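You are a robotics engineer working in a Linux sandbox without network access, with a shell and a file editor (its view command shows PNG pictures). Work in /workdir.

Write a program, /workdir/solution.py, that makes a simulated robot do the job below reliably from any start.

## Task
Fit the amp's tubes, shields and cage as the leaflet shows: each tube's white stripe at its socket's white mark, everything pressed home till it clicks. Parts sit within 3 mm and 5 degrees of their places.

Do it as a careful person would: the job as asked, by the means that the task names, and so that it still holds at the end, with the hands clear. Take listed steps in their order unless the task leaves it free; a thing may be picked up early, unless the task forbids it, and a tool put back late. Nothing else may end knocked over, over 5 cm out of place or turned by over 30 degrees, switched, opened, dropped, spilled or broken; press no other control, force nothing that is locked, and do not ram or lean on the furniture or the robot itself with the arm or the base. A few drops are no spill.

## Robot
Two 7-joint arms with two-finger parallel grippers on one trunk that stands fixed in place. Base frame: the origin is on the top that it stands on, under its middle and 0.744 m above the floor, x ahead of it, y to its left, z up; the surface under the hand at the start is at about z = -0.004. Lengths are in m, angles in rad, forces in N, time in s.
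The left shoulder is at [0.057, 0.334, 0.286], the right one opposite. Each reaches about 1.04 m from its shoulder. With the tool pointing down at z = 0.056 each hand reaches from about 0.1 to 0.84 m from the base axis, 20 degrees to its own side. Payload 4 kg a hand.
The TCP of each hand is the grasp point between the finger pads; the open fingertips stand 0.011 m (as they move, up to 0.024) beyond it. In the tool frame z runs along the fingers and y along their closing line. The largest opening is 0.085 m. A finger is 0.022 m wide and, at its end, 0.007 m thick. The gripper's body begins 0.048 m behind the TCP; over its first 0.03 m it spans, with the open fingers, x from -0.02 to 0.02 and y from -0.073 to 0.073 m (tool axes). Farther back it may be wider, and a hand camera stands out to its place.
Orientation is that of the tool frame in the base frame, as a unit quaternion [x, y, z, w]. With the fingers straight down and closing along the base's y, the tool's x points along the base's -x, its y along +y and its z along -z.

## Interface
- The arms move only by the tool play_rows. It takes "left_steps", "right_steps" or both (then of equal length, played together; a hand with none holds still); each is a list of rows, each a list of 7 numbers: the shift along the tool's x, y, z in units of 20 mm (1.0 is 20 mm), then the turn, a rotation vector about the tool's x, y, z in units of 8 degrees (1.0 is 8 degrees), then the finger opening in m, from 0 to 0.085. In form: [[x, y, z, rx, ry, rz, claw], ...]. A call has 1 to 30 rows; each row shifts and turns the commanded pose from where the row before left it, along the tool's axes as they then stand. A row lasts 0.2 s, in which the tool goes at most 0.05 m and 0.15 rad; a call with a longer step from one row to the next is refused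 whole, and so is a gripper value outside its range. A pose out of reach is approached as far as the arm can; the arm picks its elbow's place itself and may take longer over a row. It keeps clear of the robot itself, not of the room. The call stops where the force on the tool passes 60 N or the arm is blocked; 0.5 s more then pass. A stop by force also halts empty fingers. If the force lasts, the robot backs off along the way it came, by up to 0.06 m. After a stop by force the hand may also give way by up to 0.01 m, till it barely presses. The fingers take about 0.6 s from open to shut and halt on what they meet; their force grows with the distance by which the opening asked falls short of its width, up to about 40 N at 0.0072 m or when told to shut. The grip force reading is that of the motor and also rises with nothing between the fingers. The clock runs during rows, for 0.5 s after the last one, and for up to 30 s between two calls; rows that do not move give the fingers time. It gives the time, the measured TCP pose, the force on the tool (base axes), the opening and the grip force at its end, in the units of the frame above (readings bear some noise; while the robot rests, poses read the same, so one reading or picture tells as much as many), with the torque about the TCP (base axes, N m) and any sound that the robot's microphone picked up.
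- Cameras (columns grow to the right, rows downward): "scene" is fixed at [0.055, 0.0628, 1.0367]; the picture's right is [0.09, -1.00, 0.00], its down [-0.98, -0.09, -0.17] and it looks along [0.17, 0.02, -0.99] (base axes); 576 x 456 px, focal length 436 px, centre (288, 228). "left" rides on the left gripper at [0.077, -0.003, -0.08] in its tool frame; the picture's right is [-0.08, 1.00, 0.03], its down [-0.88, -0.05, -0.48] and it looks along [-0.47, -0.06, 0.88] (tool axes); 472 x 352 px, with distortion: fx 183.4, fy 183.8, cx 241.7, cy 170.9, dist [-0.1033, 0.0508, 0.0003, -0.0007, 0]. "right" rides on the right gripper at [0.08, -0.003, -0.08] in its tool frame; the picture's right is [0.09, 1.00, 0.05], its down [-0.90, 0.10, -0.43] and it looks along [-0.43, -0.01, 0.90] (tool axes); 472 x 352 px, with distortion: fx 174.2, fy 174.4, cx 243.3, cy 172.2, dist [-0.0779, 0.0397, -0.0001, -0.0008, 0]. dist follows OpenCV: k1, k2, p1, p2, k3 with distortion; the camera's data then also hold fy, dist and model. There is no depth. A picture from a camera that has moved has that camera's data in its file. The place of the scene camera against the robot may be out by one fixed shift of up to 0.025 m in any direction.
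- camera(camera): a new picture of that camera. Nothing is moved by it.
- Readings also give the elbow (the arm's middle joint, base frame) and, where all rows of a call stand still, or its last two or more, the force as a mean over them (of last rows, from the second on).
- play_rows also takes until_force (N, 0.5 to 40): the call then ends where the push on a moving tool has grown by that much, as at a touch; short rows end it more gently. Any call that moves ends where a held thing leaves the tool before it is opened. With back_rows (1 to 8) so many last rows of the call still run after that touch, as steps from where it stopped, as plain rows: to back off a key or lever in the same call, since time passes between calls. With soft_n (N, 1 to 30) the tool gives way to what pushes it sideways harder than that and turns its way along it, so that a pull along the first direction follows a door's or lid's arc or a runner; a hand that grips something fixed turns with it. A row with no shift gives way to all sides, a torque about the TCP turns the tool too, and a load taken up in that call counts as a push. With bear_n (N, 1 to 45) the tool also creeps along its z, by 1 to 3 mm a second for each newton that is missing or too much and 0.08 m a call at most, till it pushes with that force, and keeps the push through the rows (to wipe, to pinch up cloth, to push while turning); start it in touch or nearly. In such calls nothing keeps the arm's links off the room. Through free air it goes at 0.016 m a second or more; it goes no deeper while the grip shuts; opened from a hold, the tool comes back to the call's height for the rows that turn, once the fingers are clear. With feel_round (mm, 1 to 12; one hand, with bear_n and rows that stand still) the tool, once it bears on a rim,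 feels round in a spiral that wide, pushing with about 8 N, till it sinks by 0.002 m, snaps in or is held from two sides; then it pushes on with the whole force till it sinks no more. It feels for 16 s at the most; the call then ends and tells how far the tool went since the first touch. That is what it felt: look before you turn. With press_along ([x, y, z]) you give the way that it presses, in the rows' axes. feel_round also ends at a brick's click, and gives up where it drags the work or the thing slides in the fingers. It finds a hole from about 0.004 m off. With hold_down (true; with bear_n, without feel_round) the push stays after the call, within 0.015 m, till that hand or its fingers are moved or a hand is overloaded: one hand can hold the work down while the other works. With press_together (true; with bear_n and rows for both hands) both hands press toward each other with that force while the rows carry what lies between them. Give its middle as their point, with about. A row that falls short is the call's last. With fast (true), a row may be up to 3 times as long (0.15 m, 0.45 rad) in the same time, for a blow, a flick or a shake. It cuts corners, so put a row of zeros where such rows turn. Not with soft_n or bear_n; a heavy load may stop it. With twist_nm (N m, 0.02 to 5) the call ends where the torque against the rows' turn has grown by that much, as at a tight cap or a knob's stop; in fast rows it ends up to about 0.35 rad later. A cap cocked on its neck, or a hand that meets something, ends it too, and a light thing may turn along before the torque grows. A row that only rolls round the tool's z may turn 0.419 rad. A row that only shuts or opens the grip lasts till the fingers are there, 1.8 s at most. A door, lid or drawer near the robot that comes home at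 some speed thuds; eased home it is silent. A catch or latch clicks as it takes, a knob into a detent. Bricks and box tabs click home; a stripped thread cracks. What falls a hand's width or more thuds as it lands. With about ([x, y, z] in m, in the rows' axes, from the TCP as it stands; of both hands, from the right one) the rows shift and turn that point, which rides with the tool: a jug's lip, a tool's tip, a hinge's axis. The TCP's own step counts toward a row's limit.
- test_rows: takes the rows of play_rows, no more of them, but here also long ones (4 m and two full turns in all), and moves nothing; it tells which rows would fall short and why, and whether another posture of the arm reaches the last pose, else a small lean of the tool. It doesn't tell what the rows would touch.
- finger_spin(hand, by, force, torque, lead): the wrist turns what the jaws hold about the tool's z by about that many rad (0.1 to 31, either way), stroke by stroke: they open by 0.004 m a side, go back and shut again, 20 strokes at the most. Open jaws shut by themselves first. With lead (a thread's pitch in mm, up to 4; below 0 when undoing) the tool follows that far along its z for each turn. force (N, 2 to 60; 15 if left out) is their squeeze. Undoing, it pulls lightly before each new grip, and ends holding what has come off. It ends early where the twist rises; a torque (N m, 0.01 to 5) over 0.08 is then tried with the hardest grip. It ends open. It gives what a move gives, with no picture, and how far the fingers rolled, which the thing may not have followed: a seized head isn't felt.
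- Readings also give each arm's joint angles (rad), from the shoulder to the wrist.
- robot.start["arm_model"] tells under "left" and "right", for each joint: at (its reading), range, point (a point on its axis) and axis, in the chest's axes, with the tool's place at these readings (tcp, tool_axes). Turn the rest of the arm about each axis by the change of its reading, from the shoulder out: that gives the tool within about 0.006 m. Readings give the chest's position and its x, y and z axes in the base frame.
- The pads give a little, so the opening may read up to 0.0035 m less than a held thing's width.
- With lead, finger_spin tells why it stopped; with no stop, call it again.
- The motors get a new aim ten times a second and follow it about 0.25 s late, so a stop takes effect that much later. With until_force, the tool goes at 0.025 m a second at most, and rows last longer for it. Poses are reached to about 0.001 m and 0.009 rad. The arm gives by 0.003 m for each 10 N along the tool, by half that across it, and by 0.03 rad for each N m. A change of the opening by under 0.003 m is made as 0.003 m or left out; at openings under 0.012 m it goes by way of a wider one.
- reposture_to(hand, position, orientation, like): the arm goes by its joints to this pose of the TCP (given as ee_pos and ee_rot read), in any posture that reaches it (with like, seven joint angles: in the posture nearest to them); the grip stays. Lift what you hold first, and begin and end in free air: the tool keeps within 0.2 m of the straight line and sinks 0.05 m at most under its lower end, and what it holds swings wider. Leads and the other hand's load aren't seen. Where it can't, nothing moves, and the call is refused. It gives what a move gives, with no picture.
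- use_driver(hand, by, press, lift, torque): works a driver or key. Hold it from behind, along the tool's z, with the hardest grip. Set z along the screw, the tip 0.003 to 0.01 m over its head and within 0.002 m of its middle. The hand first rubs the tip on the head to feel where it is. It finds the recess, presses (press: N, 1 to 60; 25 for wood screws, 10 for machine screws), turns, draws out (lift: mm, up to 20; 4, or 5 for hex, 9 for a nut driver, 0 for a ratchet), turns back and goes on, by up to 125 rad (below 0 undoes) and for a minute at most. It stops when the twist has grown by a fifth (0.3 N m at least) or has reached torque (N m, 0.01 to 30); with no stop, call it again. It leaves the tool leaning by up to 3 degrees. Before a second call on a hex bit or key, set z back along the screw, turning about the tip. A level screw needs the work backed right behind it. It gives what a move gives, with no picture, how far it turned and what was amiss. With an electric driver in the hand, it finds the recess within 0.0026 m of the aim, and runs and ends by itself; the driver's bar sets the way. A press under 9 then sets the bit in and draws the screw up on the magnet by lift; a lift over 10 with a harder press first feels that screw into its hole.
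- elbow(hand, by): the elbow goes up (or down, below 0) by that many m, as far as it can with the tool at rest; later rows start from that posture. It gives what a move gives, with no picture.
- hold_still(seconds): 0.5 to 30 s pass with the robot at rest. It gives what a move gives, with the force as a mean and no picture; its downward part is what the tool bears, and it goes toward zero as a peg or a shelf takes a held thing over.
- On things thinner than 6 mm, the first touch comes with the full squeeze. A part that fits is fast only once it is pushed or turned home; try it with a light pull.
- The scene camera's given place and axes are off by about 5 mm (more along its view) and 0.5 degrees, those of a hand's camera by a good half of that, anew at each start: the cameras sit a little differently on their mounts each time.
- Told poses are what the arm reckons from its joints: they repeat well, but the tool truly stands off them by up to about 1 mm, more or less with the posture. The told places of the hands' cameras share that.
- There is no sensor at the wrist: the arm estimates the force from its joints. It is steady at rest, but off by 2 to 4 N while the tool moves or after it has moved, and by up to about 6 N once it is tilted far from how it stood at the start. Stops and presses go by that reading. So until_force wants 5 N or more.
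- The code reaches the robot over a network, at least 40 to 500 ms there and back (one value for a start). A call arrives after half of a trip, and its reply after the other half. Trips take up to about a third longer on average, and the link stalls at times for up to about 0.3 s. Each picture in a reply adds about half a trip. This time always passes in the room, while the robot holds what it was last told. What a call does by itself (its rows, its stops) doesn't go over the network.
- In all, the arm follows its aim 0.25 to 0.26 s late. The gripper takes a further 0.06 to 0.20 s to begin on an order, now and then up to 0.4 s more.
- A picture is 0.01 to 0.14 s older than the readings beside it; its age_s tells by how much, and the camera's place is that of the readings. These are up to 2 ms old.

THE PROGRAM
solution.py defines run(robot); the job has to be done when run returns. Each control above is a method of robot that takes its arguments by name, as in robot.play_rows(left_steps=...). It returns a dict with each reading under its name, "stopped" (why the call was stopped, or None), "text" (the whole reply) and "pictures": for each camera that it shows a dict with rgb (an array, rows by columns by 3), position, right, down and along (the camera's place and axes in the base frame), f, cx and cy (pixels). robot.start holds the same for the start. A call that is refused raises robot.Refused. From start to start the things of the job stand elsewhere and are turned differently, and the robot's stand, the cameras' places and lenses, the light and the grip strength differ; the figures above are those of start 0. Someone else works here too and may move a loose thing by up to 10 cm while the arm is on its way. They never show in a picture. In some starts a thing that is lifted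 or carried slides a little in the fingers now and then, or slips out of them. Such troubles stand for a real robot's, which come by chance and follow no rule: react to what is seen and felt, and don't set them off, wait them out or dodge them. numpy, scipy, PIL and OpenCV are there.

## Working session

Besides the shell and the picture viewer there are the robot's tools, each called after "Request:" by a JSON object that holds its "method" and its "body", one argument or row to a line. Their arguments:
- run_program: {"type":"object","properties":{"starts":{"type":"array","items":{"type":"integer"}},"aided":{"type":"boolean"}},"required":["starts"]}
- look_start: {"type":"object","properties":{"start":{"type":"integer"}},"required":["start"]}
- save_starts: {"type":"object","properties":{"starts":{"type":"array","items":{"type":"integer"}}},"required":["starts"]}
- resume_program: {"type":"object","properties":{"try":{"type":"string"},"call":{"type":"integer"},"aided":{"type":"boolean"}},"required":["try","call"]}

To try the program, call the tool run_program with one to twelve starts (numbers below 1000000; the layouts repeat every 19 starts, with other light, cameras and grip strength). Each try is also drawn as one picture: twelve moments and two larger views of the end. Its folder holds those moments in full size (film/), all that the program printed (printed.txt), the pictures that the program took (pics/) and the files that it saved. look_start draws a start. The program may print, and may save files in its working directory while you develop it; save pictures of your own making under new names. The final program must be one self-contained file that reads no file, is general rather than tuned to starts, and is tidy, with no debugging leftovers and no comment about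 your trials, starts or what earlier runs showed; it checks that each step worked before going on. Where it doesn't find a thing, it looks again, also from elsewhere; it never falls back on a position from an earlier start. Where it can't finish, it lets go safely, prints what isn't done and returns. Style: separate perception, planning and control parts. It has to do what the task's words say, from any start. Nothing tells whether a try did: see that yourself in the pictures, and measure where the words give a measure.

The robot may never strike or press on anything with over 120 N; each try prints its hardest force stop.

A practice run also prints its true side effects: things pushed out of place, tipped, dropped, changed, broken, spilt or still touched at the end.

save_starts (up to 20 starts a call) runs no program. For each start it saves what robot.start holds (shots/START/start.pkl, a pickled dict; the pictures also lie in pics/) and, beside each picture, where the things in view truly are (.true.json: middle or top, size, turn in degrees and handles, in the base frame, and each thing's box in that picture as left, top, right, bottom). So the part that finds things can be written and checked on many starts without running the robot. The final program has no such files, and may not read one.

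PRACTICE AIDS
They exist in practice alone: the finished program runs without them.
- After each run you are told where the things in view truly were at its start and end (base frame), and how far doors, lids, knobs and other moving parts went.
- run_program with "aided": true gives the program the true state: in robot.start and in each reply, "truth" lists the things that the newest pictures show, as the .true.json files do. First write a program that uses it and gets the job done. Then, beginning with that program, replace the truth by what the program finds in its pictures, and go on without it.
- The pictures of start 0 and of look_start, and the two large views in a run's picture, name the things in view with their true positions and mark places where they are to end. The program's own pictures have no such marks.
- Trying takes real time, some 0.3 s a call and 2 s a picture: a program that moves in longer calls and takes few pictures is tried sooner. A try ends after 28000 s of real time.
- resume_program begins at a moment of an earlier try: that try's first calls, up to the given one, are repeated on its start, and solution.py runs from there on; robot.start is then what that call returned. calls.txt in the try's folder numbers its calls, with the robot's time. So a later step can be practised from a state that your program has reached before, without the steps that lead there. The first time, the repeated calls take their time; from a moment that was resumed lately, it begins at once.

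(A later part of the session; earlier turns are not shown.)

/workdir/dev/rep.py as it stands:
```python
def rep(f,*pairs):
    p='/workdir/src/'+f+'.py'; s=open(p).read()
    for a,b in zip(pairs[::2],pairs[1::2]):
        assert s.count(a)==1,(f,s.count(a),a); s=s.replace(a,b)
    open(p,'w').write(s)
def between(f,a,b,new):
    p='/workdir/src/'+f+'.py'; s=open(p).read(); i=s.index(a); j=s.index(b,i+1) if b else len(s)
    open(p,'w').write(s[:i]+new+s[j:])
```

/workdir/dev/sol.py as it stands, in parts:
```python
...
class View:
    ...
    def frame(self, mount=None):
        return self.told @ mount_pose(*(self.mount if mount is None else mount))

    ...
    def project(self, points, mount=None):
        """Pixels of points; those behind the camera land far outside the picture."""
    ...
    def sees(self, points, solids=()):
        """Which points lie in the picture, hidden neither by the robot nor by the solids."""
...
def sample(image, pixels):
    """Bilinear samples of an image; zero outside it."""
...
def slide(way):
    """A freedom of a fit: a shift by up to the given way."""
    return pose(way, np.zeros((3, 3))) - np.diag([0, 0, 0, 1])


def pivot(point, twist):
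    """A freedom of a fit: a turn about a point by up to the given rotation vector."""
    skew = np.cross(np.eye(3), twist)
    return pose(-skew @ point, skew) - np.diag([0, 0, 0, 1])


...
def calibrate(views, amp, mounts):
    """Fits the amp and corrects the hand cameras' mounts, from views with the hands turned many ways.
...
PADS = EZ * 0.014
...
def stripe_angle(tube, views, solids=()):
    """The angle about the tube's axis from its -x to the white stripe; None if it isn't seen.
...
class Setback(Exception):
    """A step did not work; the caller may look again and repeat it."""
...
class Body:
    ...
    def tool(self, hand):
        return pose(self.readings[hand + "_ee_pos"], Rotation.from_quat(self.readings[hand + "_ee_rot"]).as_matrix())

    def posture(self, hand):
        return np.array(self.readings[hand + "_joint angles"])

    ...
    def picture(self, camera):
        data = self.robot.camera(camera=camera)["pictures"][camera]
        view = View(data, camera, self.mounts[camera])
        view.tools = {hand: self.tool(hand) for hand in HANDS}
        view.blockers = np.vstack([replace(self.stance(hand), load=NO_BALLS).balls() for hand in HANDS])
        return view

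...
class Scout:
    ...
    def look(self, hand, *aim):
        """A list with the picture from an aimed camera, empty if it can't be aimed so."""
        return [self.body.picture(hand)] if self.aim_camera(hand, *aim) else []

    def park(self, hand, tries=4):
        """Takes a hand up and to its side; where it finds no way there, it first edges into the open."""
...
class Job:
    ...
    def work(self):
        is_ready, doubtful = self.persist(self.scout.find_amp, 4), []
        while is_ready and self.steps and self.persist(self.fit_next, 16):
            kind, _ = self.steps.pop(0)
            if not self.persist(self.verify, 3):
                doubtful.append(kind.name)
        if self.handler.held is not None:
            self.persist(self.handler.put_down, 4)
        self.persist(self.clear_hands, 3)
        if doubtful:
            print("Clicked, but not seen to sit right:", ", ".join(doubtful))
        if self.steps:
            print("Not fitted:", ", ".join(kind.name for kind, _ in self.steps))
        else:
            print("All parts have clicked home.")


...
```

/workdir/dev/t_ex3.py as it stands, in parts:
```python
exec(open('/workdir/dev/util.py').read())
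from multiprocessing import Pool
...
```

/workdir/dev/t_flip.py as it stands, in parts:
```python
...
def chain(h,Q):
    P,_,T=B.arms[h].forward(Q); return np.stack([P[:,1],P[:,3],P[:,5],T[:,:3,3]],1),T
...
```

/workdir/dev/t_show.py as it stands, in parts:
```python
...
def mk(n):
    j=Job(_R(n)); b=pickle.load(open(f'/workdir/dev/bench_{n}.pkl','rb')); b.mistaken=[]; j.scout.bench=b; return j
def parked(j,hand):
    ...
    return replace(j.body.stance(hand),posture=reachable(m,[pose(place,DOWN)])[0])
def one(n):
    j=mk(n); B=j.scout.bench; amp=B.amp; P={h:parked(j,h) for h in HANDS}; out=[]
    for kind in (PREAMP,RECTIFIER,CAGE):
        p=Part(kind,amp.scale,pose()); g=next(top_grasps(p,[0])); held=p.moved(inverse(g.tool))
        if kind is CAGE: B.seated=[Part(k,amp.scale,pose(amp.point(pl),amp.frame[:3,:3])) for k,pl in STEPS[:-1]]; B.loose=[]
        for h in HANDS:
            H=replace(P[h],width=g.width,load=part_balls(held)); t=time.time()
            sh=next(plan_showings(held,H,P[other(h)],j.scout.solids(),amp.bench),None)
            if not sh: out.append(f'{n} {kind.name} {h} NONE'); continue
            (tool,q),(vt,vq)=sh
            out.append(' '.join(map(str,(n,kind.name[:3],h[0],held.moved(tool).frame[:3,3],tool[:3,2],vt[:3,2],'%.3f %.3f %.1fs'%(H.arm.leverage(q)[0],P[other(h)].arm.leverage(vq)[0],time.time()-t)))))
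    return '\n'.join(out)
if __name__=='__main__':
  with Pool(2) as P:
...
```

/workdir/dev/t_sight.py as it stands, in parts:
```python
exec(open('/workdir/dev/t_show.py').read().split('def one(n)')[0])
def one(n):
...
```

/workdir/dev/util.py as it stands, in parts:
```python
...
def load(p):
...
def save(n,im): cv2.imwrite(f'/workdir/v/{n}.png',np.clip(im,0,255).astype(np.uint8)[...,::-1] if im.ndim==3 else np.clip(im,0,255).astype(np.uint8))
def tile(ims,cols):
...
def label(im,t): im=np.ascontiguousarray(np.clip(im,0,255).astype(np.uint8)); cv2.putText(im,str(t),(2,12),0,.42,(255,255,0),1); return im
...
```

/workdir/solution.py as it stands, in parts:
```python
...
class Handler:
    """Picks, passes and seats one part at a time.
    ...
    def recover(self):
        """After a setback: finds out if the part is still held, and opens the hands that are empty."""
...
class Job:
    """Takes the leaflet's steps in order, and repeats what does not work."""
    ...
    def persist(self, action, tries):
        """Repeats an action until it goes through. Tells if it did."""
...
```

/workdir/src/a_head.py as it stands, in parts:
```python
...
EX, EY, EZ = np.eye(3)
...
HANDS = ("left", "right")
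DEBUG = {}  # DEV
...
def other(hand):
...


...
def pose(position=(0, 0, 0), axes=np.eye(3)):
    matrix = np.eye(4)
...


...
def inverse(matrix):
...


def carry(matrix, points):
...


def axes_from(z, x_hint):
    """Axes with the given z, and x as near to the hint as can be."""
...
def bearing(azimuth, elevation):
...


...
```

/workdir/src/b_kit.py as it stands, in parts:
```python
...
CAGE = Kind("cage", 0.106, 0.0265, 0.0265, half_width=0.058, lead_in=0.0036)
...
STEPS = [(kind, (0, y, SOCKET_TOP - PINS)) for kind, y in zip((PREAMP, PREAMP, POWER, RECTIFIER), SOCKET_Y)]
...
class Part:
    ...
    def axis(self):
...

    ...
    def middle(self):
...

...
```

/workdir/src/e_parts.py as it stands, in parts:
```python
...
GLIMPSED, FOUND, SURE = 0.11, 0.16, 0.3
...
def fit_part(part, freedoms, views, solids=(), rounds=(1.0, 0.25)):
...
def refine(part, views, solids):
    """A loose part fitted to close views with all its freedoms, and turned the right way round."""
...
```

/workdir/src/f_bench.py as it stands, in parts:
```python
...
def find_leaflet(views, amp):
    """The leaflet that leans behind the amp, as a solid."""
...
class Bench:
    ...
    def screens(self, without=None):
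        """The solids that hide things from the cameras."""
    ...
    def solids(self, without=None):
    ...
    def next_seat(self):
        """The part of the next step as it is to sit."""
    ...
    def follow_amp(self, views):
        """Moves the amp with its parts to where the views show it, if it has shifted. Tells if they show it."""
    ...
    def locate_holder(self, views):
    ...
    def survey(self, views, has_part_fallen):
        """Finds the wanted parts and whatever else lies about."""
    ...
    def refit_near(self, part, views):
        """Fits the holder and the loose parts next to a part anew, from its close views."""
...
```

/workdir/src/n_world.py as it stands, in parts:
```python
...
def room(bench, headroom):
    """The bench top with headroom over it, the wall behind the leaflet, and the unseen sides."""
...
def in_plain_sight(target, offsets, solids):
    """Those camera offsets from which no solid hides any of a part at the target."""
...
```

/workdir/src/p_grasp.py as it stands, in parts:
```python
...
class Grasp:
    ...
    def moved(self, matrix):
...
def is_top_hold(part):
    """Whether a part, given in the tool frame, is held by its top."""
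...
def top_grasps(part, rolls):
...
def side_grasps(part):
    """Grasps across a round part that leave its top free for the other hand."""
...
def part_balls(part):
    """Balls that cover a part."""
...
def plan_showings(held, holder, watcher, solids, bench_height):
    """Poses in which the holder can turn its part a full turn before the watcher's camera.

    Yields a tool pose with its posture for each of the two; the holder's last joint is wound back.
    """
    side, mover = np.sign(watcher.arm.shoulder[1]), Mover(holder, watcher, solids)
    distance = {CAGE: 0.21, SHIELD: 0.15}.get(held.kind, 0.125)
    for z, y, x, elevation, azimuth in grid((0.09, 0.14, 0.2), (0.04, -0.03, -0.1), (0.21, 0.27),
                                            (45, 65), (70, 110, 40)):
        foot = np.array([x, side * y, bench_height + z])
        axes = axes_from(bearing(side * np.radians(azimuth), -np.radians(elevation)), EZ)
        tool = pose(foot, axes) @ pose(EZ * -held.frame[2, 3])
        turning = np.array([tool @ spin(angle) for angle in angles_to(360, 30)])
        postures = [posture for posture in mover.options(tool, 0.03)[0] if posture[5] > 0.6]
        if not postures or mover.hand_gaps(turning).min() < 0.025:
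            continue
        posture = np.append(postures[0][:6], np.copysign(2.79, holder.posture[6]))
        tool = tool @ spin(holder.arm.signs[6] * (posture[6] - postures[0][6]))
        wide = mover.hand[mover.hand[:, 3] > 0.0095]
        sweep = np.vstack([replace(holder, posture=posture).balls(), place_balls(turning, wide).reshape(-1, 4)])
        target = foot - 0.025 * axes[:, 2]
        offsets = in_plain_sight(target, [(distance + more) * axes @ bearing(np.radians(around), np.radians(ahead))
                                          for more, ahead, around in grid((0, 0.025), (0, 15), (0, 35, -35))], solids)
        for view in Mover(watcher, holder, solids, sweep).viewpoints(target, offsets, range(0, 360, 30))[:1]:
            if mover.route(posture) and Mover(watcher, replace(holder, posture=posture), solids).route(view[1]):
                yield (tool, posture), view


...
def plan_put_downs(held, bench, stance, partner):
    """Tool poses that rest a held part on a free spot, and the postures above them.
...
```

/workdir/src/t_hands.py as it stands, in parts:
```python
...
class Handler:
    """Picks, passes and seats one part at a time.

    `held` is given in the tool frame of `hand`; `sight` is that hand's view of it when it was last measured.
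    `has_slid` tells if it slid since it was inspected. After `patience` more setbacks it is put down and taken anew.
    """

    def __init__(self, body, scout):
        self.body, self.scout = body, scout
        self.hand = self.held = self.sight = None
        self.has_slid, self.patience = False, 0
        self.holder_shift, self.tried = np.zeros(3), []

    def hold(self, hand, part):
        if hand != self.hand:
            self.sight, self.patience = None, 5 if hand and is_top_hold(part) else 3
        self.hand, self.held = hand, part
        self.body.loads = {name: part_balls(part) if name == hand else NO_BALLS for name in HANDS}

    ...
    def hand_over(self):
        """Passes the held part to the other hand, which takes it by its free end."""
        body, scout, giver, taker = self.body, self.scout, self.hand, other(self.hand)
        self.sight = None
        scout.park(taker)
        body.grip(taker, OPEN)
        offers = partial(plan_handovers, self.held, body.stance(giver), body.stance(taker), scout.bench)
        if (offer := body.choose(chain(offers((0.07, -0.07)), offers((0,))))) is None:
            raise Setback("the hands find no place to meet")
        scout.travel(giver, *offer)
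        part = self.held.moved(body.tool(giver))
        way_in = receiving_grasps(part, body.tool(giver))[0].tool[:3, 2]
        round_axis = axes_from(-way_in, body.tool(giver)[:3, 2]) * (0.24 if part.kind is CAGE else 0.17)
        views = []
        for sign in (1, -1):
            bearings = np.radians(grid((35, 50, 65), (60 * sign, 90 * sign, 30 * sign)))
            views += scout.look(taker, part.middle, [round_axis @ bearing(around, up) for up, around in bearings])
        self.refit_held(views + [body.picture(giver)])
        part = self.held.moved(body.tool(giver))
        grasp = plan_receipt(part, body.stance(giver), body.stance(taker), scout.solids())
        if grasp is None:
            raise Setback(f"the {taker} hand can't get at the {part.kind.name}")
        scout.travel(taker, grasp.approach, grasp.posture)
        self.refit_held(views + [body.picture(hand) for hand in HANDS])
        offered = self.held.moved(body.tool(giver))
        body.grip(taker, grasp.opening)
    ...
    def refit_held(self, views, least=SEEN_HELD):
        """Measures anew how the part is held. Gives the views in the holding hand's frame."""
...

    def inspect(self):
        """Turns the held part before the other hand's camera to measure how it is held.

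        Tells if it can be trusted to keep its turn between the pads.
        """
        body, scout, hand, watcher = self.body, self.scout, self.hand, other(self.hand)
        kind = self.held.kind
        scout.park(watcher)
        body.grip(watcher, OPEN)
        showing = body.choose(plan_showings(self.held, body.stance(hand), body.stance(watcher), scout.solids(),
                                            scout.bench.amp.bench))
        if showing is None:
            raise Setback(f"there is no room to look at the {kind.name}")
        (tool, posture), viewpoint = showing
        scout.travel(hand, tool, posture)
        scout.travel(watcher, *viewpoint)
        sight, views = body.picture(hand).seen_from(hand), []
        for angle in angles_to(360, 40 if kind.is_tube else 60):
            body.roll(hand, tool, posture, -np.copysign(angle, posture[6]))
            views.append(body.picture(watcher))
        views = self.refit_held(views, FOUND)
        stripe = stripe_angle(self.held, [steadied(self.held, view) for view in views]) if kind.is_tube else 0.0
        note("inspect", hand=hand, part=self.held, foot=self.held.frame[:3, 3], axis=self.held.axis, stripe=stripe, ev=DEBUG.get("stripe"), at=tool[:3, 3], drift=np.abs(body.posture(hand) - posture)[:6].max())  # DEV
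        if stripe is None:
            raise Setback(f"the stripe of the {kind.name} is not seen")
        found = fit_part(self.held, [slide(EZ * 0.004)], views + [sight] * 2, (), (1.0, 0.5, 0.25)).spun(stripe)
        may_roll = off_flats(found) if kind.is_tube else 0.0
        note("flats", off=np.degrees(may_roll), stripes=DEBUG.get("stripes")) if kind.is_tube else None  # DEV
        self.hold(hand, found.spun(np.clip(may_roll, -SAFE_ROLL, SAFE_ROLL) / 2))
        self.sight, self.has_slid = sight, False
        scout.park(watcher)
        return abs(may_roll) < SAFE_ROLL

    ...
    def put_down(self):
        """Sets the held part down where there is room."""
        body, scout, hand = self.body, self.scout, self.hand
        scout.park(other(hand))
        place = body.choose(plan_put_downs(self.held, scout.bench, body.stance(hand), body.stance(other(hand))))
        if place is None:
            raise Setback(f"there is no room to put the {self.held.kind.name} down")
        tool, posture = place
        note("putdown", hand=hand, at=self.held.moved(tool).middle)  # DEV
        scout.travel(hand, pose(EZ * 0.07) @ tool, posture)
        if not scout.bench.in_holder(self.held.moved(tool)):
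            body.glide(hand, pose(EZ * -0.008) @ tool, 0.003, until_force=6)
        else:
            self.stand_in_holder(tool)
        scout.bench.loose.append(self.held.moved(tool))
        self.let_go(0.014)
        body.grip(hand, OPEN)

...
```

```bash
cd /workdir && sed -i '66,69s/product/overlap/' src/f_bench.py && python3 - <<'EOF'
exec(open('dev/rep.py').read())
rep('t_hands','''            raise Setback("the hands find no place to meet")
''','''            self.refit_held(self.show()[1], FOUND)
            raise Setback("the hands find no place to meet")
''','''        """Passes the held part to the other hand, which takes it by its free end."""
''','''        """Passes the held part to the other hand, which takes it by its free end.

        If there seems to be no way to do so, the hold may have been misjudged, and is measured again.
        """
''','''            views += scout.look(taker, part.middle, [round_axis @ bearing(around, up) for up, around in bearings])
''','''            offsets = [round_axis @ bearing(around, up) for up, around in bearings]
            views += scout.look(taker, part.middle, in_plain_sight(part.middle, offsets, scout.solids()))
''','''    def inspect(self):
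        """Turns the held part before the other hand's camera to measure how it is held.

        Tells if it can be trusted to keep its turn between the pads.
        """
''','''    def show(self):
        """Turns the held part before the other hand's camera. Gives the holding hand's view, and the other's views."""
''','''            views.append(body.picture(watcher))
        views = self.refit_held(views, FOUND)
''','''            views.append(body.picture(watcher))
        return sight, views

    def inspect(self):
        """Measures how the part is held. Tells if it can be trusted to keep its turn between the pads."""
        hand, kind = self.hand, self.held.kind
        sight, views = self.show()
        views = self.refit_held(views, FOUND)
''',''', ev=DEBUG.get("stripe"), at=tool[:3, 3], drift=np.abs(body.posture(hand) - posture)[:6].max())  # DEV''',''', ev=DEBUG.get("stripe"))  # DEV''',
'''        self.sight, self.has_slid = sight, False
        scout.park(watcher)
''','''        self.sight, self.has_slid = sight, False
        self.scout.park(other(hand))
''')
EOF
cat > dev/t_put.py <<'EOF'
exec(open('/workdir/dev/t_show.py').read().split('def one(n)')[0])
def one(n):
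    j=mk(n); B=j.scout.bench; amp=B.amp; P={h:parked(j,h) for h in HANDS}; out=[]; R=np.random.default_rng(n)
    for k,(kind,_) in enumerate(STEPS):
        c=[p for p in B.loose if p.kind is kind]
        if c: B.loose.remove(c[0])
        if k in (n%4,5,6):
          p=Part(kind,amp.scale,pose()); h=HANDS[R.integers(2)]
          for name,g,p in (('top',next(top_grasps(p,[0])),p),)+(() if kind is CAGE else (('side',min(side_grasps(q:=Part(kind,amp.scale,pose(axes=axes_from(EX,EZ)))),key=lambda g:g.cost),q),)):
            s=f'{n} {kind.name[:3]}{h[0]} {name}'
            for sw in (-90,-60,-35,0,35,60,90) if kind is not CAGE else (-25,0,25):
              held=p.moved(inverse(g.tool)).moved(expm(pivot(PADS,EY*np.radians(sw))))
              if held.middle[2]<0: continue
              H=replace(P[h],width=g.width,load=part_balls(held)); t=time.time()
              sh=next(plan_showings(held,H,P[other(h)],j.scout.solids(),amp.bench),None)
              f=partial(plan_handovers,held,H,P[other(h)],B); o=next(chain(f((.07,-.07)),f((0,))),None)
              t1=time.time(); pd=next(plan_put_downs(held,B,H,P[other(h)]),None)
              s+=f' |{sw}:{"S" if sh else "-"}{"M" if o else "-"}'+(f' {held.moved(pd[0]).axis[2]:.2f}' if pd else ' NOPUT')+f' {t1-t:.0f}+{time.time()-t1:.0f}s'
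            out.append(s)
        B.seated.append(B.next_seat())
    return '\n'.join(out)
if __name__=='__main__':
  with Pool(2) as P:
    for s in P.imap(one,list(map(int,sys.argv[1:])) or range(19)): print(s,flush=True)
EOF
time python3 dev/t_put.py 14 7 10 3
```

```text
14 powl top |-90:SM 0.00 0+0s |-60:S- 0.00 9+0s |-35:S- -0.00 13+0s |0:SM 1.00 0+0s |35:S- -0.00 11+0s |60:S- 0.00 10+0s |90:SM 0.00 0+0s
14 powl side |-35:SM 0.00 1+0s |0:SM 0.00 1+0s |35:-M -0.00 1+0s |60:SM -0.00 1+0s |90:S- -0.48 1+2s
14 shir top |-90:SM 0.00 0+0s |-60:S- 0.00 8+0s |-35:S- -0.00 11+0s |0:SM 1.00 0+0s |35:S- -0.00 9+0s |60:S- -0.00 7+0s |90:SM 0.00 0+0s
14 shir side |-60:S- 0.00 8+0s |-35:SM 0.00 8+0s |0:SM 0.00 0+0s |35:SM -0.00 0+0s |60:SM -0.00 1+0s |90:S- -0.48 1+2s
14 cagr top |-25:SM 1.00 1+0s |0:SM 1.00 1+0s |25:SM 1.00 0+0s
7 recr top |-90:SM 0.00 1+1s |-60:S- 0.00 11+0s |-35:S- -0.00 10+2s |0:SM 1.00 1+0s |35:S- -0.00 8+1s |60:S- -0.00 7+0s |90:SM 0.00 1+1s
7 recr side |0:SM 0.00 1+1s |35:-M -0.00 1+0s |60:SM -0.42 1+3s |90:S- -0.48 1+3s
7 shir top |-90:SM 0.00 1+1s |-60:S- 0.00 7+0s |-35:S- -0.00 8+1s |0:SM 1.00 1+0s |35:S- -0.00 7+0s |60:S- -0.00 6+0s |90:SM 0.00 0+1s
7 shir side |-35:SM 0.00 6+0s |0:SM 0.00 0+1s |35:-M -0.00 1+0s |60:SM -0.00 1+1s |90:S- -0.48 1+2s
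7 cagr top |-25:SM 1.00 1+0s |0:SM 1.00 1+0s |25:SM 1.00 1+0s
10 powr top |-90:SM 0.00 1+1s |-60:S- 0.00 8+1s |-35:S- -0.00 11+2s |0:SM 1.00 1+0s |35:S- -0.00 10+2s |60:S- 0.00 9+0s |90:SM 0.00 1+1s
10 powr side |-35:SM 0.00 0+1s |0:SM 0.00 1+1s |35:-M -0.00 1+1s |60:SM -0.42 1+2s |90:S- -0.48 1+3s
10 shir top |-90:SM 0.00 1+1s |-60:S- 0.00 6+0s |-35:S- -0.00 7+1s |0:SM 1.00 1+0s |35:S- -0.00 7+1s |60:S- 0.00 6+0s |90:SM 0.00 1+1s
10 shir side |-35:SM 0.00 7+0s |0:SM 0.00 1+1s |35:SM -0.00 1+0s |60:SM -0.00 1+1s |90:S- -0.48 1+3s
10 cagl top |-25:SM 1.00 1+0s |0:SM 1.00 1+0s |25:SM 1.00 1+0s
3 recr top |-90:SM 0.00 0+1s |-60:S- 0.00 8+1s |-35:S- -0.00 10+1s |0:SM 1.00 1+0s |35:S- -0.00 9+1s |60:S- 0.00 7+1s |90:SM 0.00 0+0s
3 recr side |0:SM 0.00 0+1s |35:-M -0.00 1+1s |60:SM -0.00 1+1s |90:S- -0.48 1+2s
3 shil top |-90:SM 0.00 0+0s |-60:S- 0.00 9+0s |-35:S- -0.00 12+0s |0:SM 1.00 0+0s |35:S- -0.00 10+0s |60:S- 0.00 8+0s |90:SM 0.00 1+0s
3 shil side |-35:SM 0.00 1+0s |0:SM 0.00 1+0s |35:-M -0.00 1+0s |60:SM -0.00 1+0s |90:S- -0.48 5+2s
3 cagl top |-25:SM 1.00 1+0s |0:SM 1.00 1+0s |25:SM 1.00 1+0s
real	3m32.949s
user	6m51.482s
sys	0m3.028s
```

```bash
cd /workdir && python3 - <<'EOF'
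exec(open('dev/rep.py').read())
rep('p_grasp','''pose(EZ * -held.frame[2, 3])''','''pose(EZ * -max(held.frame[2, 3], 0.06))''')
EOF
sed -i 's/for sw in (-90,-60,-35,0,35,60,90)/for sw in (-130,35,130,180)/; s/if held.middle\[2\]<0: continue/if kind.is_tube and held.middle[2]<0: continue/' dev/t_put.py; time python3 dev/t_put.py 14 7;  python3 dev/t_sight.py 7 8 10 15
```

```text
14 powl top |35:S- -0.00 11+0s
14 powl side |35:SM -0.00 0+0s |130:SM -0.00 1+0s |180:SM -0.00 1+0s
14 shir top |-130:SM -0.00 0+0s |35:S- -0.00 9+0s |130:SM -0.00 0+0s |180:S- -0.48 1+2s
14 shir side |-130:S- -0.00 9+0s |35:SM -0.00 0+0s |130:SM 0.00 0+0s |180:SM 0.00 0+0s
14 cagr top |-25:SM 1.00 0+0s |0:SM 1.00 1+0s |25:SM 1.00 1+0s
7 recr top |35:S- -0.00 8+1s
7 recr side |35:SM -0.00 1+0s |130:SM 0.00 1+0s |180:SM 0.00 1+1s
7 shir top |-130:SM -0.00 0+0s |35:S- -0.00 7+0s |130:SM -0.00 0+0s |180:S- -0.48 1+3s
7 shir side |-130:S- -0.00 7+0s |35:SM -0.00 0+0s |130:SM 0.00 1+0s |180:SM 0.00 0+1s
7 cagr top |-25:SM 1.00 1+0s |0:SM 1.00 1+0s |25:SM 1.00 1+0s
7 prel z0.10 37 (0s) prer z0.10 38 (0s) recl z0.10 9 (0s) recr z0.10 39 (0s) shil z0.10 42 (0s) shir z0.10 44 (0s) cagl z0.15 57 (0s) cagr z0.21 60 (0s)
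8 prel z0.11 50 (0s) prer z0.11 52 (0s) recl z0.11 44 (0s) recr z0.11 48 (0s) shil z0.11 8 (0s) shir z0.11 45 (0s) cagl z0.16 55 (0s) cagr z0.16 60 (0s)
10 prel z0.11 22 (0s) prer z0.15 60 (1s) recl z0.11 13 (0s) recr z0.10 44 (0s) shil z0.11 16 (0s) shir z0.16 21 (0s) cagl z0.22 60 (0s) cagr z0.22 60 (0s)
15 prel z0.10 51 (0s) prer z0.10 42 (0s) recl z0.11 44 (0s) recr z0.10 42 (0s) shil z0.11 55 (0s) shir z0.11 5 (0s) cagl z0.16 60 (0s) cagr z0.16 57 (0s)
real	0m38.583s
user	1m14.720s
sys	0m0.678s
```

```bash
cd /workdir && python3 - <<'EOF'
exec(open('dev/rep.py').read())
rep('t_hands','''            self.refit_held(self.show()[1], FOUND)
            raise Setback("the hands find no place to meet")
''','''            _, views = self.show()
            self.hold(giver, self.as_grasped)
            self.refit_held(views, FOUND)
            raise Setback("the hands find no place to meet")
''','''    `held` is given in the tool frame of `hand`; `sight` is that hand's view of it when it was last measured.
''','''    `held` is given in the tool frame of `hand`, and `as_grasped` is how that hand meant to take it.
    `sight` is that hand's view of it when it was last measured.
''','''        self.hand = self.held = self.sight = None
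''','''        self.hand = self.held = self.as_grasped = self.sight = None
''','''            self.sight, self.patience = None, 5 if hand and is_top_hold(part) else 3
''','''            self.as_grasped, self.sight, self.patience = part, None, 5 if hand and is_top_hold(part) else 3
''')
EOF
sed -n 138,200p src/t_hands.py; cat dev/extra_drop.py; cat dev/mk.sh; cat dev/harness.py
```

```text
            bench.move_holder(motion)
        else:
            part.frame = motion @ part.frame

    # ---- between the hands

    def hand_over(self):
        """Passes the held part to the other hand, which takes it by its free end.

        If there seems to be no way to do so, the hold may have been misjudged, and is measured again.
        """
        body, scout, giver, taker = self.body, self.scout, self.hand, other(self.hand)
        self.sight = None
        scout.park(taker)
        body.grip(taker, OPEN)
        offers = partial(plan_handovers, self.held, body.stance(giver), body.stance(taker), scout.bench)
        if (offer := body.choose(chain(offers((0.07, -0.07)), offers((0,))))) is None:
            _, views = self.show()
            self.hold(giver, self.as_grasped)
            self.refit_held(views, FOUND)
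            raise Setback("the hands find no place to meet")
        scout.travel(giver, *offer)
        part = self.held.moved(body.tool(giver))
        way_in = receiving_grasps(part, body.tool(giver))[0].tool[:3, 2]
        round_axis = axes_from(-way_in, body.tool(giver)[:3, 2]) * (0.24 if part.kind is CAGE else 0.17)
        views = []
        for sign in (1, -1):
            bearings = np.radians(grid((35, 50, 65), (60 * sign, 90 * sign, 30 * sign)))
            offsets = [round_axis @ bearing(around, up) for up, around in bearings]
            views += scout.look(taker, part.middle, in_plain_sight(part.middle, offsets, scout.solids()))
        self.refit_held(views + [body.picture(giver)])
        part = self.held.moved(body.tool(giver))
        grasp = plan_receipt(part, body.stance(giver), body.stance(taker), scout.solids())
        if grasp is None:
            raise Setback(f"the {taker} hand can't get at the {part.kind.name}")
        scout.travel(taker, grasp.approach, grasp.posture)
        self.refit_held(views + [body.picture(hand) for hand in HANDS])
        offered = self.held.moved(body.tool(giver))
        body.grip(taker, grasp.opening)
        self.reach_in(taker, grasp.moved(offered.frame @ inverse(part.frame)))
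        self.let_go(0.018)
        self.hold(taker, offered.moved(inverse(body.aims[taker])))
        scout.park(giver)

    def regrip(self):
        """Takes the held tube anew, by its flats, while the other hand holds it."""
        self.hand_over()
        self.hand_over()
        self.inspect()

    def refit_held(self, views, least=SEEN_HELD):
        """Measures anew how the part is held. Gives the views in the holding hand's frame."""
        raw = views  # DEV
        before, views = self.held, [view.seen_from(self.hand) for view in views]
        found = find_held(before, views)
        note("offer" if least == SEEN_HELD else "turned", hand=self.hand, part=self.held, found=found, views=raw, score=found.score, shift=found.middle - self.held.middle, both=DEBUG["held"])  # DEV
        if found.score < least:
            raise Setback(f"the {found.kind.name} is not seen in the hand")
        self.hold(self.hand, found)
        if found.axis @ before.axis < 0.9:
            raise Setback(f"the {found.kind.name} has swung round in the fingers")
        note("ends", value=top_evidence(found, views), both=DEBUG["ends"]) if found.kind is SHIELD else None  # DEV
        if found.kind is SHIELD and top_evidence(found, views) < -0.15:
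def work(j):
    R=np.random.default_rng(int(abs(j.body.cameras['left'][0,3])*1e7))
    j.persist(j.scout.find_amp,4); H=j.handler; left=[99]; twins=[]
    _sw=sol.Body.swing; _gf=sol.Handler.grasp_for
    def drop():
        kind=H.held.kind; sol.note('DROP',kind=kind.name,at=H.held.moved(j.body.tool(H.hand)).middle)
        if not any(k is kind for k,_ in twins): twins.extend((kind,p.middle) for p in j.scout.bench.loose if p.kind is kind)
        j.body.grip(H.hand,sol.OPEN); j.body.back_off(H.hand); raise StopIteration
    def swing(b,hand,*a,**k):
        _sw(b,hand,*a,**k)
        if hand==H.hand:
            left[0]-=1
            if left[0]<=0 and H.held.moved(b.tool(hand)).middle[2]<0.26: drop()
    sol.Body.swing=swing
    sol.Handler.grasp_for=lambda h,p:None if any(k is p.kind and np.linalg.norm(m-p.middle)<.02 for k,m in twins) else _gf(h,p)
    sol.Handler.line_up=lambda h,t:drop()
    S,C,P,Q=sol.SHIELD,sol.CAGE,sol.PREAMP,sol.POWER
    for kind in [C,C,C,S,S,S,S]:
        sol.STEPS.sort(key=lambda s:s[0] is not kind); left[0]=R.choice([1,1,2,2,3,4])
        try: j.persist(j.fit_next,8); print('GAVE UP',kind.name)
        except StopIteration: print('dropped',kind.name); left[0]=99; H.recover()
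sol.Job.work=work
#!/bin/bash
# dev build: dev/sol.py = all sources; solution.py = harness. optional arg: checkpoint to resume from
cd /workdir; for f in src/*.py; do cat $f; echo; echo; done > dev/sol.py; python3 -m py_compile dev/sol.py
if [ -n "$1" ]; then sed "s|^RESUME=None|RESUME='/workdir/$1'|" dev/harness.py > solution.py; else cp dev/harness.py solution.py; fi
import os; os.environ["OMP_NUM_THREADS"]=os.environ["OPENBLAS_NUM_THREADS"]="1"
import sys, pickle, time, copy, importlib.util, shutil, glob
shutil.copy('/workdir/dev/sol.py','sol_copy.py')
spec=importlib.util.spec_from_file_location('sol','sol_copy.py'); sol=importlib.util.module_from_spec(spec); sys.modules['sol']=sol; spec.loader.exec_module(sol)
import numpy as np, cv2
cv2.setNumThreads(1)
np.set_printoptions(precision=4,suppress=True,linewidth=250)
sol.View.__getstate__=lambda s:{k:v for k,v in s.__dict__.items() if k not in('tone','robot_range')}
sol.Kind.__reduce__=lambda k:{'preamp tube':'PREAMP','power tube':'POWER','rectifier':'RECTIFIER','shield':'SHIELD','cage':'CAGE'}[k.name]
RESUME=None
#EXTRA
class Spy:
    def __init__(s,r): s.r=r; s.n=0; s.start=r.start; s.Refused=r.Refused; s.t=0; s.truth=None
    def __getattr__(s,name):
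        f=getattr(s.r,name)
        def call(**k):
            out=f(**k); s.n+=1; s.t=out.get('t',s.t)
            if out.get('truth'): s.truth=out['truth']
            if out.get('heard') or (out.get('stopped') and 'until_force' not in k): sol.note('event',call=name,heard=out.get('heard'),stopped=out.get('stopped'),L=out.get('left_ee_pos'),R=out.get('right_ee_pos'))
            return out
        return call
def run(robot):
    spy=Spy(robot); log=open('log.txt','w'); count=[0]; t0=time.time(); os.makedirs('n',exist_ok=True)
    def short(v):
        if isinstance(v,float): return f'{v:.4g}'
        if isinstance(v,(list,tuple)): return '('+' '.join(map(short,v))+')'
        return str(v)
    def note(tag,**k):
        count[0]+=1
        big=('views','bench','part','found','screens','amp','leaflet','grasp','wanted','seat_part','mounts')
        s=' '.join(f'{a}={short(b)}' for a,b in k.items() if not isinstance(b,(sol.Part,sol.Bench)) and (a not in big or a=='found'))
        if spy.truth and 'views' in k and 'part' in k:
            key=k['part'].kind.name.split()[0]; k['truth']=spy.truth
            s+=' TRUTH '+str([(t['centre'],t['yaw'],t['tilt']) for t in spy.truth if key in t['name'] or (tag=='verify' and 'chassis' in t['name'])])
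        log.write(f"{count[0]} c{spy.n} t{spy.t:.0f} cpu{time.process_time():.0f} r{time.time()-t0:.0f} {tag} {k['part'].kind.name if 'part' in k else ''} {s}\n"); log.flush()
        if 'views' in k or 'bench' in k: pickle.dump(k,open(f'n/{count[0]:03d}_{tag}.pkl','wb'))
    def checkpoint(job):
        job.body.robot=None; job.body.readings.pop('pictures',None); pickle.dump(job,open(f'n/ck_{spy.n}.pkl','wb')); job.body.robot=spy; note('checkpoint')
    sol.note,sol.checkpoint=note,checkpoint
    if RESUME:
        job=pickle.load(open(RESUME,'rb')); job.body.robot=spy; spy.n=int(RESUME.split('_')[-1][:-4]); sol.Scout.find_amp=lambda s:None
        for a in job.body.arms.values(): a.low[5]=0.2
    else: job=sol.Job(spy)
    job.work()
```

```bash
cd /workdir && cat > dev/extra_x.py <<'EOF'
def work(j):
    R=np.random.default_rng(int(abs(j.body.cameras['left'][0,3])*1e7))
    j.persist(j.scout.find_amp,4); H=j.handler; fake=[0]
    _in=sol.Handler.inspect; _pd=sol.plan_put_downs
    def inspect(h):
        if fake[0]:
            a=fake[0]; fake[0]=0; h.hold(h.hand,h.held.moved(sol.expm(sol.pivot(sol.PADS,sol.EY*np.radians(a))))); raise sol.Setback(f'fake swing {a}')
        return _in(h)
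    def stop(*a): raise StopIteration
    sol.Handler.inspect=inspect; sol.Handler.insert=stop
    sol.plan_put_downs=lambda held,*a:(o for o in _pd(held,*a) if 0.1<abs(held.moved(o[0]).axis[2])<0.95)
    for kind in [sol.SHIELD,sol.SHIELD,sol.PREAMP]:
        sol.STEPS.sort(key=lambda s:s[0] is not kind); fake[0]=R.choice([180,180,170,50,-50] if kind is sol.SHIELD else [50,-50])
        try: j.persist(j.fit_next,8); print('GAVE UP',kind.name)
        except StopIteration: print('got',kind.name); j.persist(H.put_down,3) if H.held is not None else None; H.recover()
sol.Job.work=work
EOF
dev/mk.sh && sed -i -e '/^#EXTRA/r dev/extra_x.py' solution.py && python3 -m py_compile solution.py && echo ok
```

```text
ok
```

Request:
{"method": "run_program", "body": {
  "starts": [90,83,86,87],
  "aided": true
}}

```text
start 90: the program crashed; ended at 741 s after 310 calls; force stops 0; side effects: none; picture: runs/040_start90/film.png
truly, at the start (base frame, m): preamp tube middle [0.129, 0.151, 0.011], turned -43.0 degrees; preamp tube middle [0.453, 0.248, 0.011], turned -99.0 degrees; power tube middle [0.29, 0.185, 0.051], turned 60.0 degrees; rectifier tube middle [0.231, 0.239, 0.013], turned 70.0 degrees; tube shield middle [0.158, -0.162, 0.015], turned 68.0 degrees; tube shield middle [0.226, -0.339, 0.015], turned -150.0 degrees; tube cage middle [0.463, -0.326, 0.023], turned 93.0 degrees; leaflet middle [0.594, 0.025, 0.121], turned -88.0 degrees; amp chassis middle [0.369, -0.048, 0.059], turned -86.0 degrees; tube holder middle [0.267, 0.167, 0.008], turned -53.0 degrees; black tone knob middle [0.39, 0.305, 0.006], turned -47.0 degrees; gold volume knob middle [0.339, 0.349, 0.006], turned -103.0 degrees; black tone knob middle [0.276, 0.342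, 0.006], turned -97.0 degrees; soapbar pickup middle [0.398, 0.427, 0.011], turned 26.0 degrees; soapbar pickup middle [0.309, 0.436, 0.011], turned 3.0 degrees
truly, at the end (base frame, m): preamp tube middle [0.129, 0.151, 0.011], turned -43.0 degrees; preamp tube middle [0.453, 0.248, 0.011], turned -99.0 degrees; power tube middle [0.29, 0.185, 0.051], turned 60.0 degrees; rectifier tube middle [0.231, 0.239, 0.013], turned 70.0 degrees; tube shield middle [0.226, -0.131, 0.015], turned 119.0 degrees; tube shield middle [0.226, -0.339, 0.015], turned -150.0 degrees; tube cage middle [0.463, -0.326, 0.023], turned 93.0 degrees; soapbar pickup middle [0.398, 0.427, 0.011], turned 26.0 degrees; soapbar pickup middle [0.309, 0.436, 0.011], turned 3.0 degrees; gold volume knob middle [0.339, 0.349, 0.006], turned -103.0 degrees; black tone knob middle [0.39, 0.305, 0.006], turned -47.0 degrees; black tone knob middle [0.276, 0.342, 0.006], turned -97.0 degrees; soapbar pickup middle [0.185, 0.433, 0.011], turned -22.0 degrees; gold volume knob middle [0.164, 0.337, 0.006], turned -64.0 degrees; tube holder middle [0.267, 0.167, 0.008], turned -53.0 degrees
Setback: fake swing -50.
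Setback: the hands find no place to meet.
Setback: the left hand was stopped as it turned: stopped in row 4 (left hand): the held thing left the tool; the commanded pose is now the measured one.
The shield has slipped out of the left hand.
got shield
Setback: the right arm was stopped: stopped (right hand): the held thing left the tool; the commanded pose is now the measured one.
The shield has slipped out of the right hand.
Traceback (most recent call last):
  File "solution.py", line 25, in work
    try: j.persist(j.fit_next,8); print('GAVE UP',kind.name)
         ~~~~~~~~~^^^^^^^^^^^^^^
  File "/workdir/runs/040_start90/sol_copy.py", line 3076, in persist
    action()
    ~~~~~~^^
  File "/workdir/runs/040_start90/sol_copy.py", line 3102, in fit_next
    handler.insert(bench.next_seat())
    ~~~~~~~~~~~~~~^^^^^^^^^^^^^^^^^^^
  File "solution.py", line 20, in stop
    def stop(*a): raise StopIteration
                  ^^^^^^^^^^^^^^^^^^^
StopIteration

During handling of the above exception, another exception occurred:

Traceback (most recent call last):
  File "solution.py", line 60, in run
    job.work()
    ~~~~~~~~^^
  File "solution.py", line 26, in work
    except StopIteration: print('got',kind.name); j.persist(H.put_down,3) if H.held is not None else None; H.recover()
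                                                  ~~~~~~~~~^^^^^^^^^^^^^^
  File "/workdir/runs/040_start90/sol_copy.py", line 3076, in persist
    action()
    ~~~~~~^^
  File "/workdir/runs/040_start90/sol_copy.py", line 3018, in put_down
    place = body.choose(plan_put_downs(self.held, scout.bench, body.stance(hand), body.stance(other(hand))))
                                                               ~~~~~~~~~~~^^^^^^
  File "/workdir/runs/040_start90/sol_copy.py", line 2354, in stance
    return Stance(self.arms[hand], self.cameras[hand], self.posture(hand), self.width(hand), self.loads[hand],
                  ~~~~~~~~~^^^^^^
KeyError: None

start 83: the program ran to its end; ended at 1131 s after 511 calls; force stops 0; side effects: none; picture: runs/040_start83/film.png
truly, at the start (base frame, m): preamp tube middle [0.232, 0.269, 0.006], turned -106.0 degrees; preamp tube middle [0.467, 0.296, 0.006], turned -100.0 degrees; power tube middle [0.307, 0.197, 0.048], turned -11.0 degrees; rectifier tube middle [0.364, 0.305, 0.007], turned 104.0 degrees; tube shield middle [0.144, -0.082, 0.01], turned 34.0 degrees; tube shield middle [0.109, -0.218, 0.01], turned 175.0 degrees; tube cage middle [0.335, -0.296, 0.018], turned 42.0 degrees; leaflet middle [0.6, -0.039, 0.13], turned -93.0 degrees; amp chassis middle [0.349, -0.024, 0.057], turned -93.0 degrees; tube holder middle [0.277, 0.201, 0.002], turned -97.0 degrees; gold volume knob middle [0.364, 0.356, -0.001], turned -93.0 degrees; black tone knob middle [0.475, 0.359, -0.001], turned -130.0 degrees; black tone knob middle [0.288, 0.339, -0.001], turned -122.0 degrees; soapbar pickup middle [0.447, 0.422, 0.004], turned -44.0 degrees; soapbar pickup middle [0.34, 0.434, 0.004], turned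 -5.0 degrees; gold volume knob middle [0.259, 0.389, -0.001], turned -139.0 degrees
truly, at the end (base frame, m): preamp tube middle [0.232, 0.269, 0.006], turned -106.0 degrees; preamp tube middle [0.066, 0.03, 0.006], turned 162.0 degrees; power tube middle [0.307, 0.197, 0.048], turned -11.0 degrees; rectifier tube middle [0.364, 0.305, 0.007], turned 104.0 degrees; tube shield middle [0.196, -0.273, 0.009], turned -1.0 degrees; tube shield middle [0.109, -0.218, 0.01], turned 175.0 degrees; tube cage middle [0.335, -0.296, 0.018], turned 42.0 degrees; soapbar pickup middle [0.34, 0.434, 0.004], turned -5.0 degrees; soapbar pickup middle [0.447, 0.422, 0.004], turned -44.0 degrees; gold volume knob middle [0.364, 0.356, -0.001], turned -93.0 degrees; black tone knob middle [0.475, 0.359, -0.001], turned -130.0 degrees; black tone knob middle [0.288, 0.339, -0.001], turned -122.0 degrees; gold volume knob middle [0.259, 0.389, -0.001], turned -139.0 degrees; soapbar pickup middle [0.24, 0.449, 0.004], turned -54.0 degrees; tube holder middle [0.277, 0.201, 0.002], turned -97.0 degrees
Setback: fake swing 50.
Setback: the hands find no place to meet.
got shield
Setback: fake swing 180.
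Setback: the hands find no place to meet.
got shield
Setback: there is no clear route for the left arm.
Setback: fake swing 50.
Setback: the hands find no place to meet.
got preamp tube

start 86: the program ran to its end; ended at 1325 s after 587 calls; force stops 0; side effects: none; picture: runs/040_start86/film.png
truly, at the start (base frame, m): preamp tube middle [0.103, 0.192, 0.009], turned 156.0 degrees; preamp tube middle [0.381, 0.174, 0.009], turned -110.0 degrees; power tube middle [0.269, 0.292, 0.01], turned 84.0 degrees; rectifier tube middle [0.189, 0.255, 0.01], turned 103.0 degrees; tube shield middle [0.185, -0.2, 0.013], turned -115.0 degrees; tube shield middle [0.205, -0.339, 0.013], turned -7.0 degrees; tube cage middle [0.344, -0.279, 0.02], turned 166.0 degrees; leaflet middle [0.534, -0.057, 0.127], turned -85.0 degrees; black tone knob middle [0.384, 0.374, 0.002], turned -99.0 degrees; gold volume knob middle [0.291, 0.338, 0.002], turned -126.0 degrees; amp chassis middle [0.312, -0.006, 0.058], turned -88.0 degrees; tube holder middle [0.241, 0.222, 0.005], turned -73.0 degrees; soapbar pickup middle [0.396, 0.467, 0.007], turned -37.0 degrees; black tone knob middle [0.243, 0.363, 0.002], turned -65.0 degrees; soapbar pickup middle [0.27, 0.456, 0.007], turned 13.0 degrees
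truly, at the end (base frame, m): preamp tube middle [0.43, 0.277, 0.009], turned -42.0 degrees; power tube middle [0.269, 0.292, 0.01], turned 84.0 degrees; rectifier tube middle [0.189, 0.255, 0.01], turned 103.0 degrees; tube shield middle [0.189, -0.403, 0.012], turned 97.0 degrees; tube shield middle [0.205, -0.339, 0.013], turned -7.0 degrees; tube cage middle [0.344, -0.279, 0.02], turned 166.0 degrees; black tone knob middle [0.384, 0.374, 0.002], turned -99.0 degrees; soapbar pickup middle [0.396, 0.467, 0.007], turned -37.0 degrees; soapbar pickup middle [0.27, 0.456, 0.007], turned 13.0 degrees; black tone knob middle [0.243, 0.363, 0.002], turned -65.0 degrees; gold volume knob middle [0.174, 0.382, 0.002], turned -101.0 degrees; soapbar pickup middle [0.172, 0.491, 0.007], turned -1.0 degrees; tube holder middle [0.257, 0.213, 0.005], turned -73.0 degrees
Setback: fake swing 50.
Setback: the hands find no place to meet.
got shield
Setback: fake swing 180.
Setback: the hands find no place to meet.
got shield
Setback: fake swing -50.
Setback: the hands find no place to meet.
got preamp tube

start 87: the program ran to its end; ended at 1666 s after 657 calls; force stops 0; side effects: none; picture: runs/040_start87/film.png
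truly, at the start (base frame, m): preamp tube middle [0.274, 0.303, 0.009], turned 53.0 degrees; preamp tube middle [0.484, 0.276, 0.009], turned 161.0 degrees; power tube middle [0.377, 0.326, 0.01], turned -129.0 degrees; rectifier tube middle [0.314, 0.19, 0.011], turned -95.0 degrees; tube shield middle [0.216, -0.136, 0.034], turned -70.0 degrees; tube shield middle [0.214, -0.263, 0.014], turned -4.0 degrees; tube cage middle [0.443, -0.293, 0.022], turned 79.0 degrees; amp chassis middle [0.363, 0.005, 0.061], turned -88.0 degrees; leaflet middle [0.614, 0.014, 0.132], turned -88.0 degrees; tube holder middle [0.342, 0.24, 0.006], turned -88.0 degrees; black tone knob middle [0.3, 0.348, 0.002], turned -128.0 degrees; black tone knob middle [0.403, 0.387, 0.002], turned -88.0 degrees; gold volume knob middle [0.341, 0.385, 0.002], turned -88.0 degrees; soapbar pickup middle [0.402, 0.465, 0.008], turned 48.0 degrees; soapbar pickup middle [0.308, 0.459, 0.008], turned 32.0 degrees; gold volume knob middle [0.174, 0.345, 0.002], turned -90.0 degrees
truly, at the end (base frame, m): preamp tube middle [0.196, 0.345, 0.009], turned 177.0 degrees; preamp tube middle [0.484, 0.276, 0.009], turned 161.0 degrees; power tube middle [0.377, 0.326, 0.01], turned -129.0 degrees; rectifier tube middle [0.314, 0.19, 0.011], turned -95.0 degrees; tube shield middle [0.046, 0.134, 0.013], turned 179.0 degrees; tube shield middle [0.214, -0.263, 0.014], turned -4.0 degrees; tube cage middle [0.443, -0.293, 0.022], turned 79.0 degrees; soapbar pickup middle [0.402, 0.465, 0.008], turned 48.0 degrees; black tone knob middle [0.403, 0.387, 0.002], turned -88.0 degrees; gold volume knob middle [0.341, 0.385, 0.002], turned -88.0 degrees; soapbar pickup middle [0.308, 0.459, 0.008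], turned 32.0 degrees; black tone knob middle [0.3, 0.348, 0.002], turned -128.0 degrees; tube holder middle [0.342, 0.24, 0.006], turned -88.0 degrees; soapbar pickup middle [0.207, 0.467, 0.008], turned -13.0 degrees; gold volume knob middle [0.167, 0.346, 0.002], turned -93.0 degrees
Setback: fake swing 180.
Setback: the hands find no place to meet.
got shield
Setback: fake swing 50.
Setback: the hands find no place to meet.
got shield
Setback: the preamp tube is not where it was expected.
Setback: fake swing -50.
Setback: the hands find no place to meet.
got preamp tube
```

```bash
cd /workdir && python3 - <<'EOF'
exec(open('dev/rep.py').read())
rep('t_hands','''        """Sets the held part down where there is room."""
        body, scout, hand = self.body, self.scout, self.hand
''','''        """Sets the held part, if there is one, down where there is room."""
        body, scout, hand = self.body, self.scout, self.hand
        if hand is None:
            return
''')
rep('u_job','''        if self.handler.held is not None:
            self.persist(self.handler.put_down, 4)
''','''        self.persist(self.handler.put_down, 4)
''','self.persist(self.fit_next, 16)','self.persist(self.fit_next, 24)')
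EOF
cat > dev/t_empty.py <<'EOF'
exec(open('/workdir/dev/util.py').read())
import traceback, warnings
warnings.simplefilter('error')
fs=sorted(glob.glob('/workdir/runs/040_start83/n/*_examine.pkl')); ck=sorted(glob.glob('/workdir/runs/040_start83/n/ck_*.pkl'),key=os.path.getmtime)[-1]
B=pickle.load(open(ck,'rb')).scout.bench
k=pickle.load(open(fs[-1],'rb')); V=k['views']
def T(name,f):
    try: r=f(); print(name,'ok',getattr(r,'score',r if not isinstance(r,(list,Solid)) else ''))
    except Exception as e: print(name,'CRASH',repr(e),traceback.format_exc().splitlines()[-4:-2])
for n in (0,1):
    v=V[:n]; print('views',n)
    for p in {p.kind:p for p in B.loose}.values():
        T('refine '+p.kind.name,lambda:refine(p,v,B.screens(p)))
    p=k['part']
    T('stripe',lambda:stripe_angle(p,v))
    T('fit',lambda:fit_part(p,[slide(.003*EX),slide(.003*EY)],v))
    T('follow',lambda:copy(B).follow_amp(v))
    T('near',lambda:B.refit_near(B.loose[0],v))
    T('calib',lambda:calibrate(v,B.amp,{h:np.zeros(6) for h in HANDS}))
    T('leaf',lambda:find_leaflet(v,B.amp))
    b=copy(B); T('holder',lambda:b.locate_holder(v)); T('survey',lambda:b.survey(v,True))
EOF
python3 dev/t_empty.py
```

```text
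views 0
refine power tube ok 0.0
refine cage ok 0.0
refine rectifier ok 0.0
refine preamp tube ok 0.0
refine shield ok 0.0
fit ok 0.0
follow ok False
near ok None
calib ok None
leaf ok None
holder CRASH IndexError('index 0 is out of bounds for axis 0 with size 0') ['  File "/workdir/src/f_bench.py", line 150, in find_holder', '    DEBUG["holder"] = DEBUG["ncc"][0], support  # DEV']
survey ok None
views 1
refine power tube ok 0.0
refine cage ok 0.0
refine rectifier ok 0.6765537538339589
refine preamp tube ok 0.3676812404103223
refine shield ok 0.0
stripe ok 3.1472166754378943
fit ok 0.557239998155994
follow ok False
near ok None
calib ok None
leaf ok None
holder ok None
survey ok NoneException ignored in: <_io.FileIO name='/workdir/runs/040_start83/n/ck_496.pkl' mode='rb' closefd=True>
Traceback (most recent call last):
  File "/workdir/dev/t_empty.py", line 5, in <module>
    B=pickle.load(open(ck,'rb')).scout.bench
ResourceWarning: unclosed file <_io.BufferedReader name='/workdir/runs/040_start83/n/ck_496.pkl'>
Exception ignored in: <_io.FileIO name='/workdir/runs/040_start83/n/082_examine.pkl' mode='rb' closefd=True>
Traceback (most recent call last):
  File "/workdir/dev/t_empty.py", line 6, in <module>
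    k=pickle.load(open(fs[-1],'rb')); V=k['views']
ResourceWarning: unclosed file <_io.BufferedReader name='/workdir/runs/040_start83/n/082_examine.pkl'>
```

```bash
cd /workdir && cat > dev/t_leaf2.py <<'EOF'
exec(open('/workdir/dev/util.py').read())
fs={}
for f in sorted(glob.glob('/workdir/runs/0[234]*/n/*_amp.pkl')): fs[int(f.split('start')[1].split('/')[0])]=f
print(sorted(fs)); ims=[]; 
for n,f in sorted(fs.items()):
    k=pickle.load(open(f,'rb')); L=k['leaflet']
    ys=np.linspace(L.half[1],-L.half[1],412); zs=np.linspace(L.half[2],-L.half[2],300)
    P=carry(L.frame,np.stack(np.broadcast_arrays(-L.half[0]+.002,ys[None,:],zs[:,None]),-1))
    best=max(k['views'][:5],key=lambda v:v.sees(P[::10,::10]).mean()/np.linalg.norm(v.eye-P[150,206]))
    ims.append((n,sample(best.rgb,best.project(P))))
pickle.dump(ims,open('/workdir/dev/leafs.pkl','wb'))
save('a',tile([label(cv2.resize(i,(310,226),interpolation=cv2.INTER_AREA)*(190/np.median(i)),str(n)) for n,i in ims[::max(1,len(ims)//30)][:30]],6))
EOF
python3 dev/t_leaf2.py
```

```text
[0, 4, 5, 7, 9, 12, 16, 39, 40, 41, 42, 43, 44, 45, 46, 47, 48, 49, 50, 51, 52, 53, 54, 55, 56, 57, 58, 59, 60, 61, 62, 63, 64, 65, 66, 67, 68, 69, 70, 71, 75, 76, 77, 79, 83, 86, 87, 90]
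```

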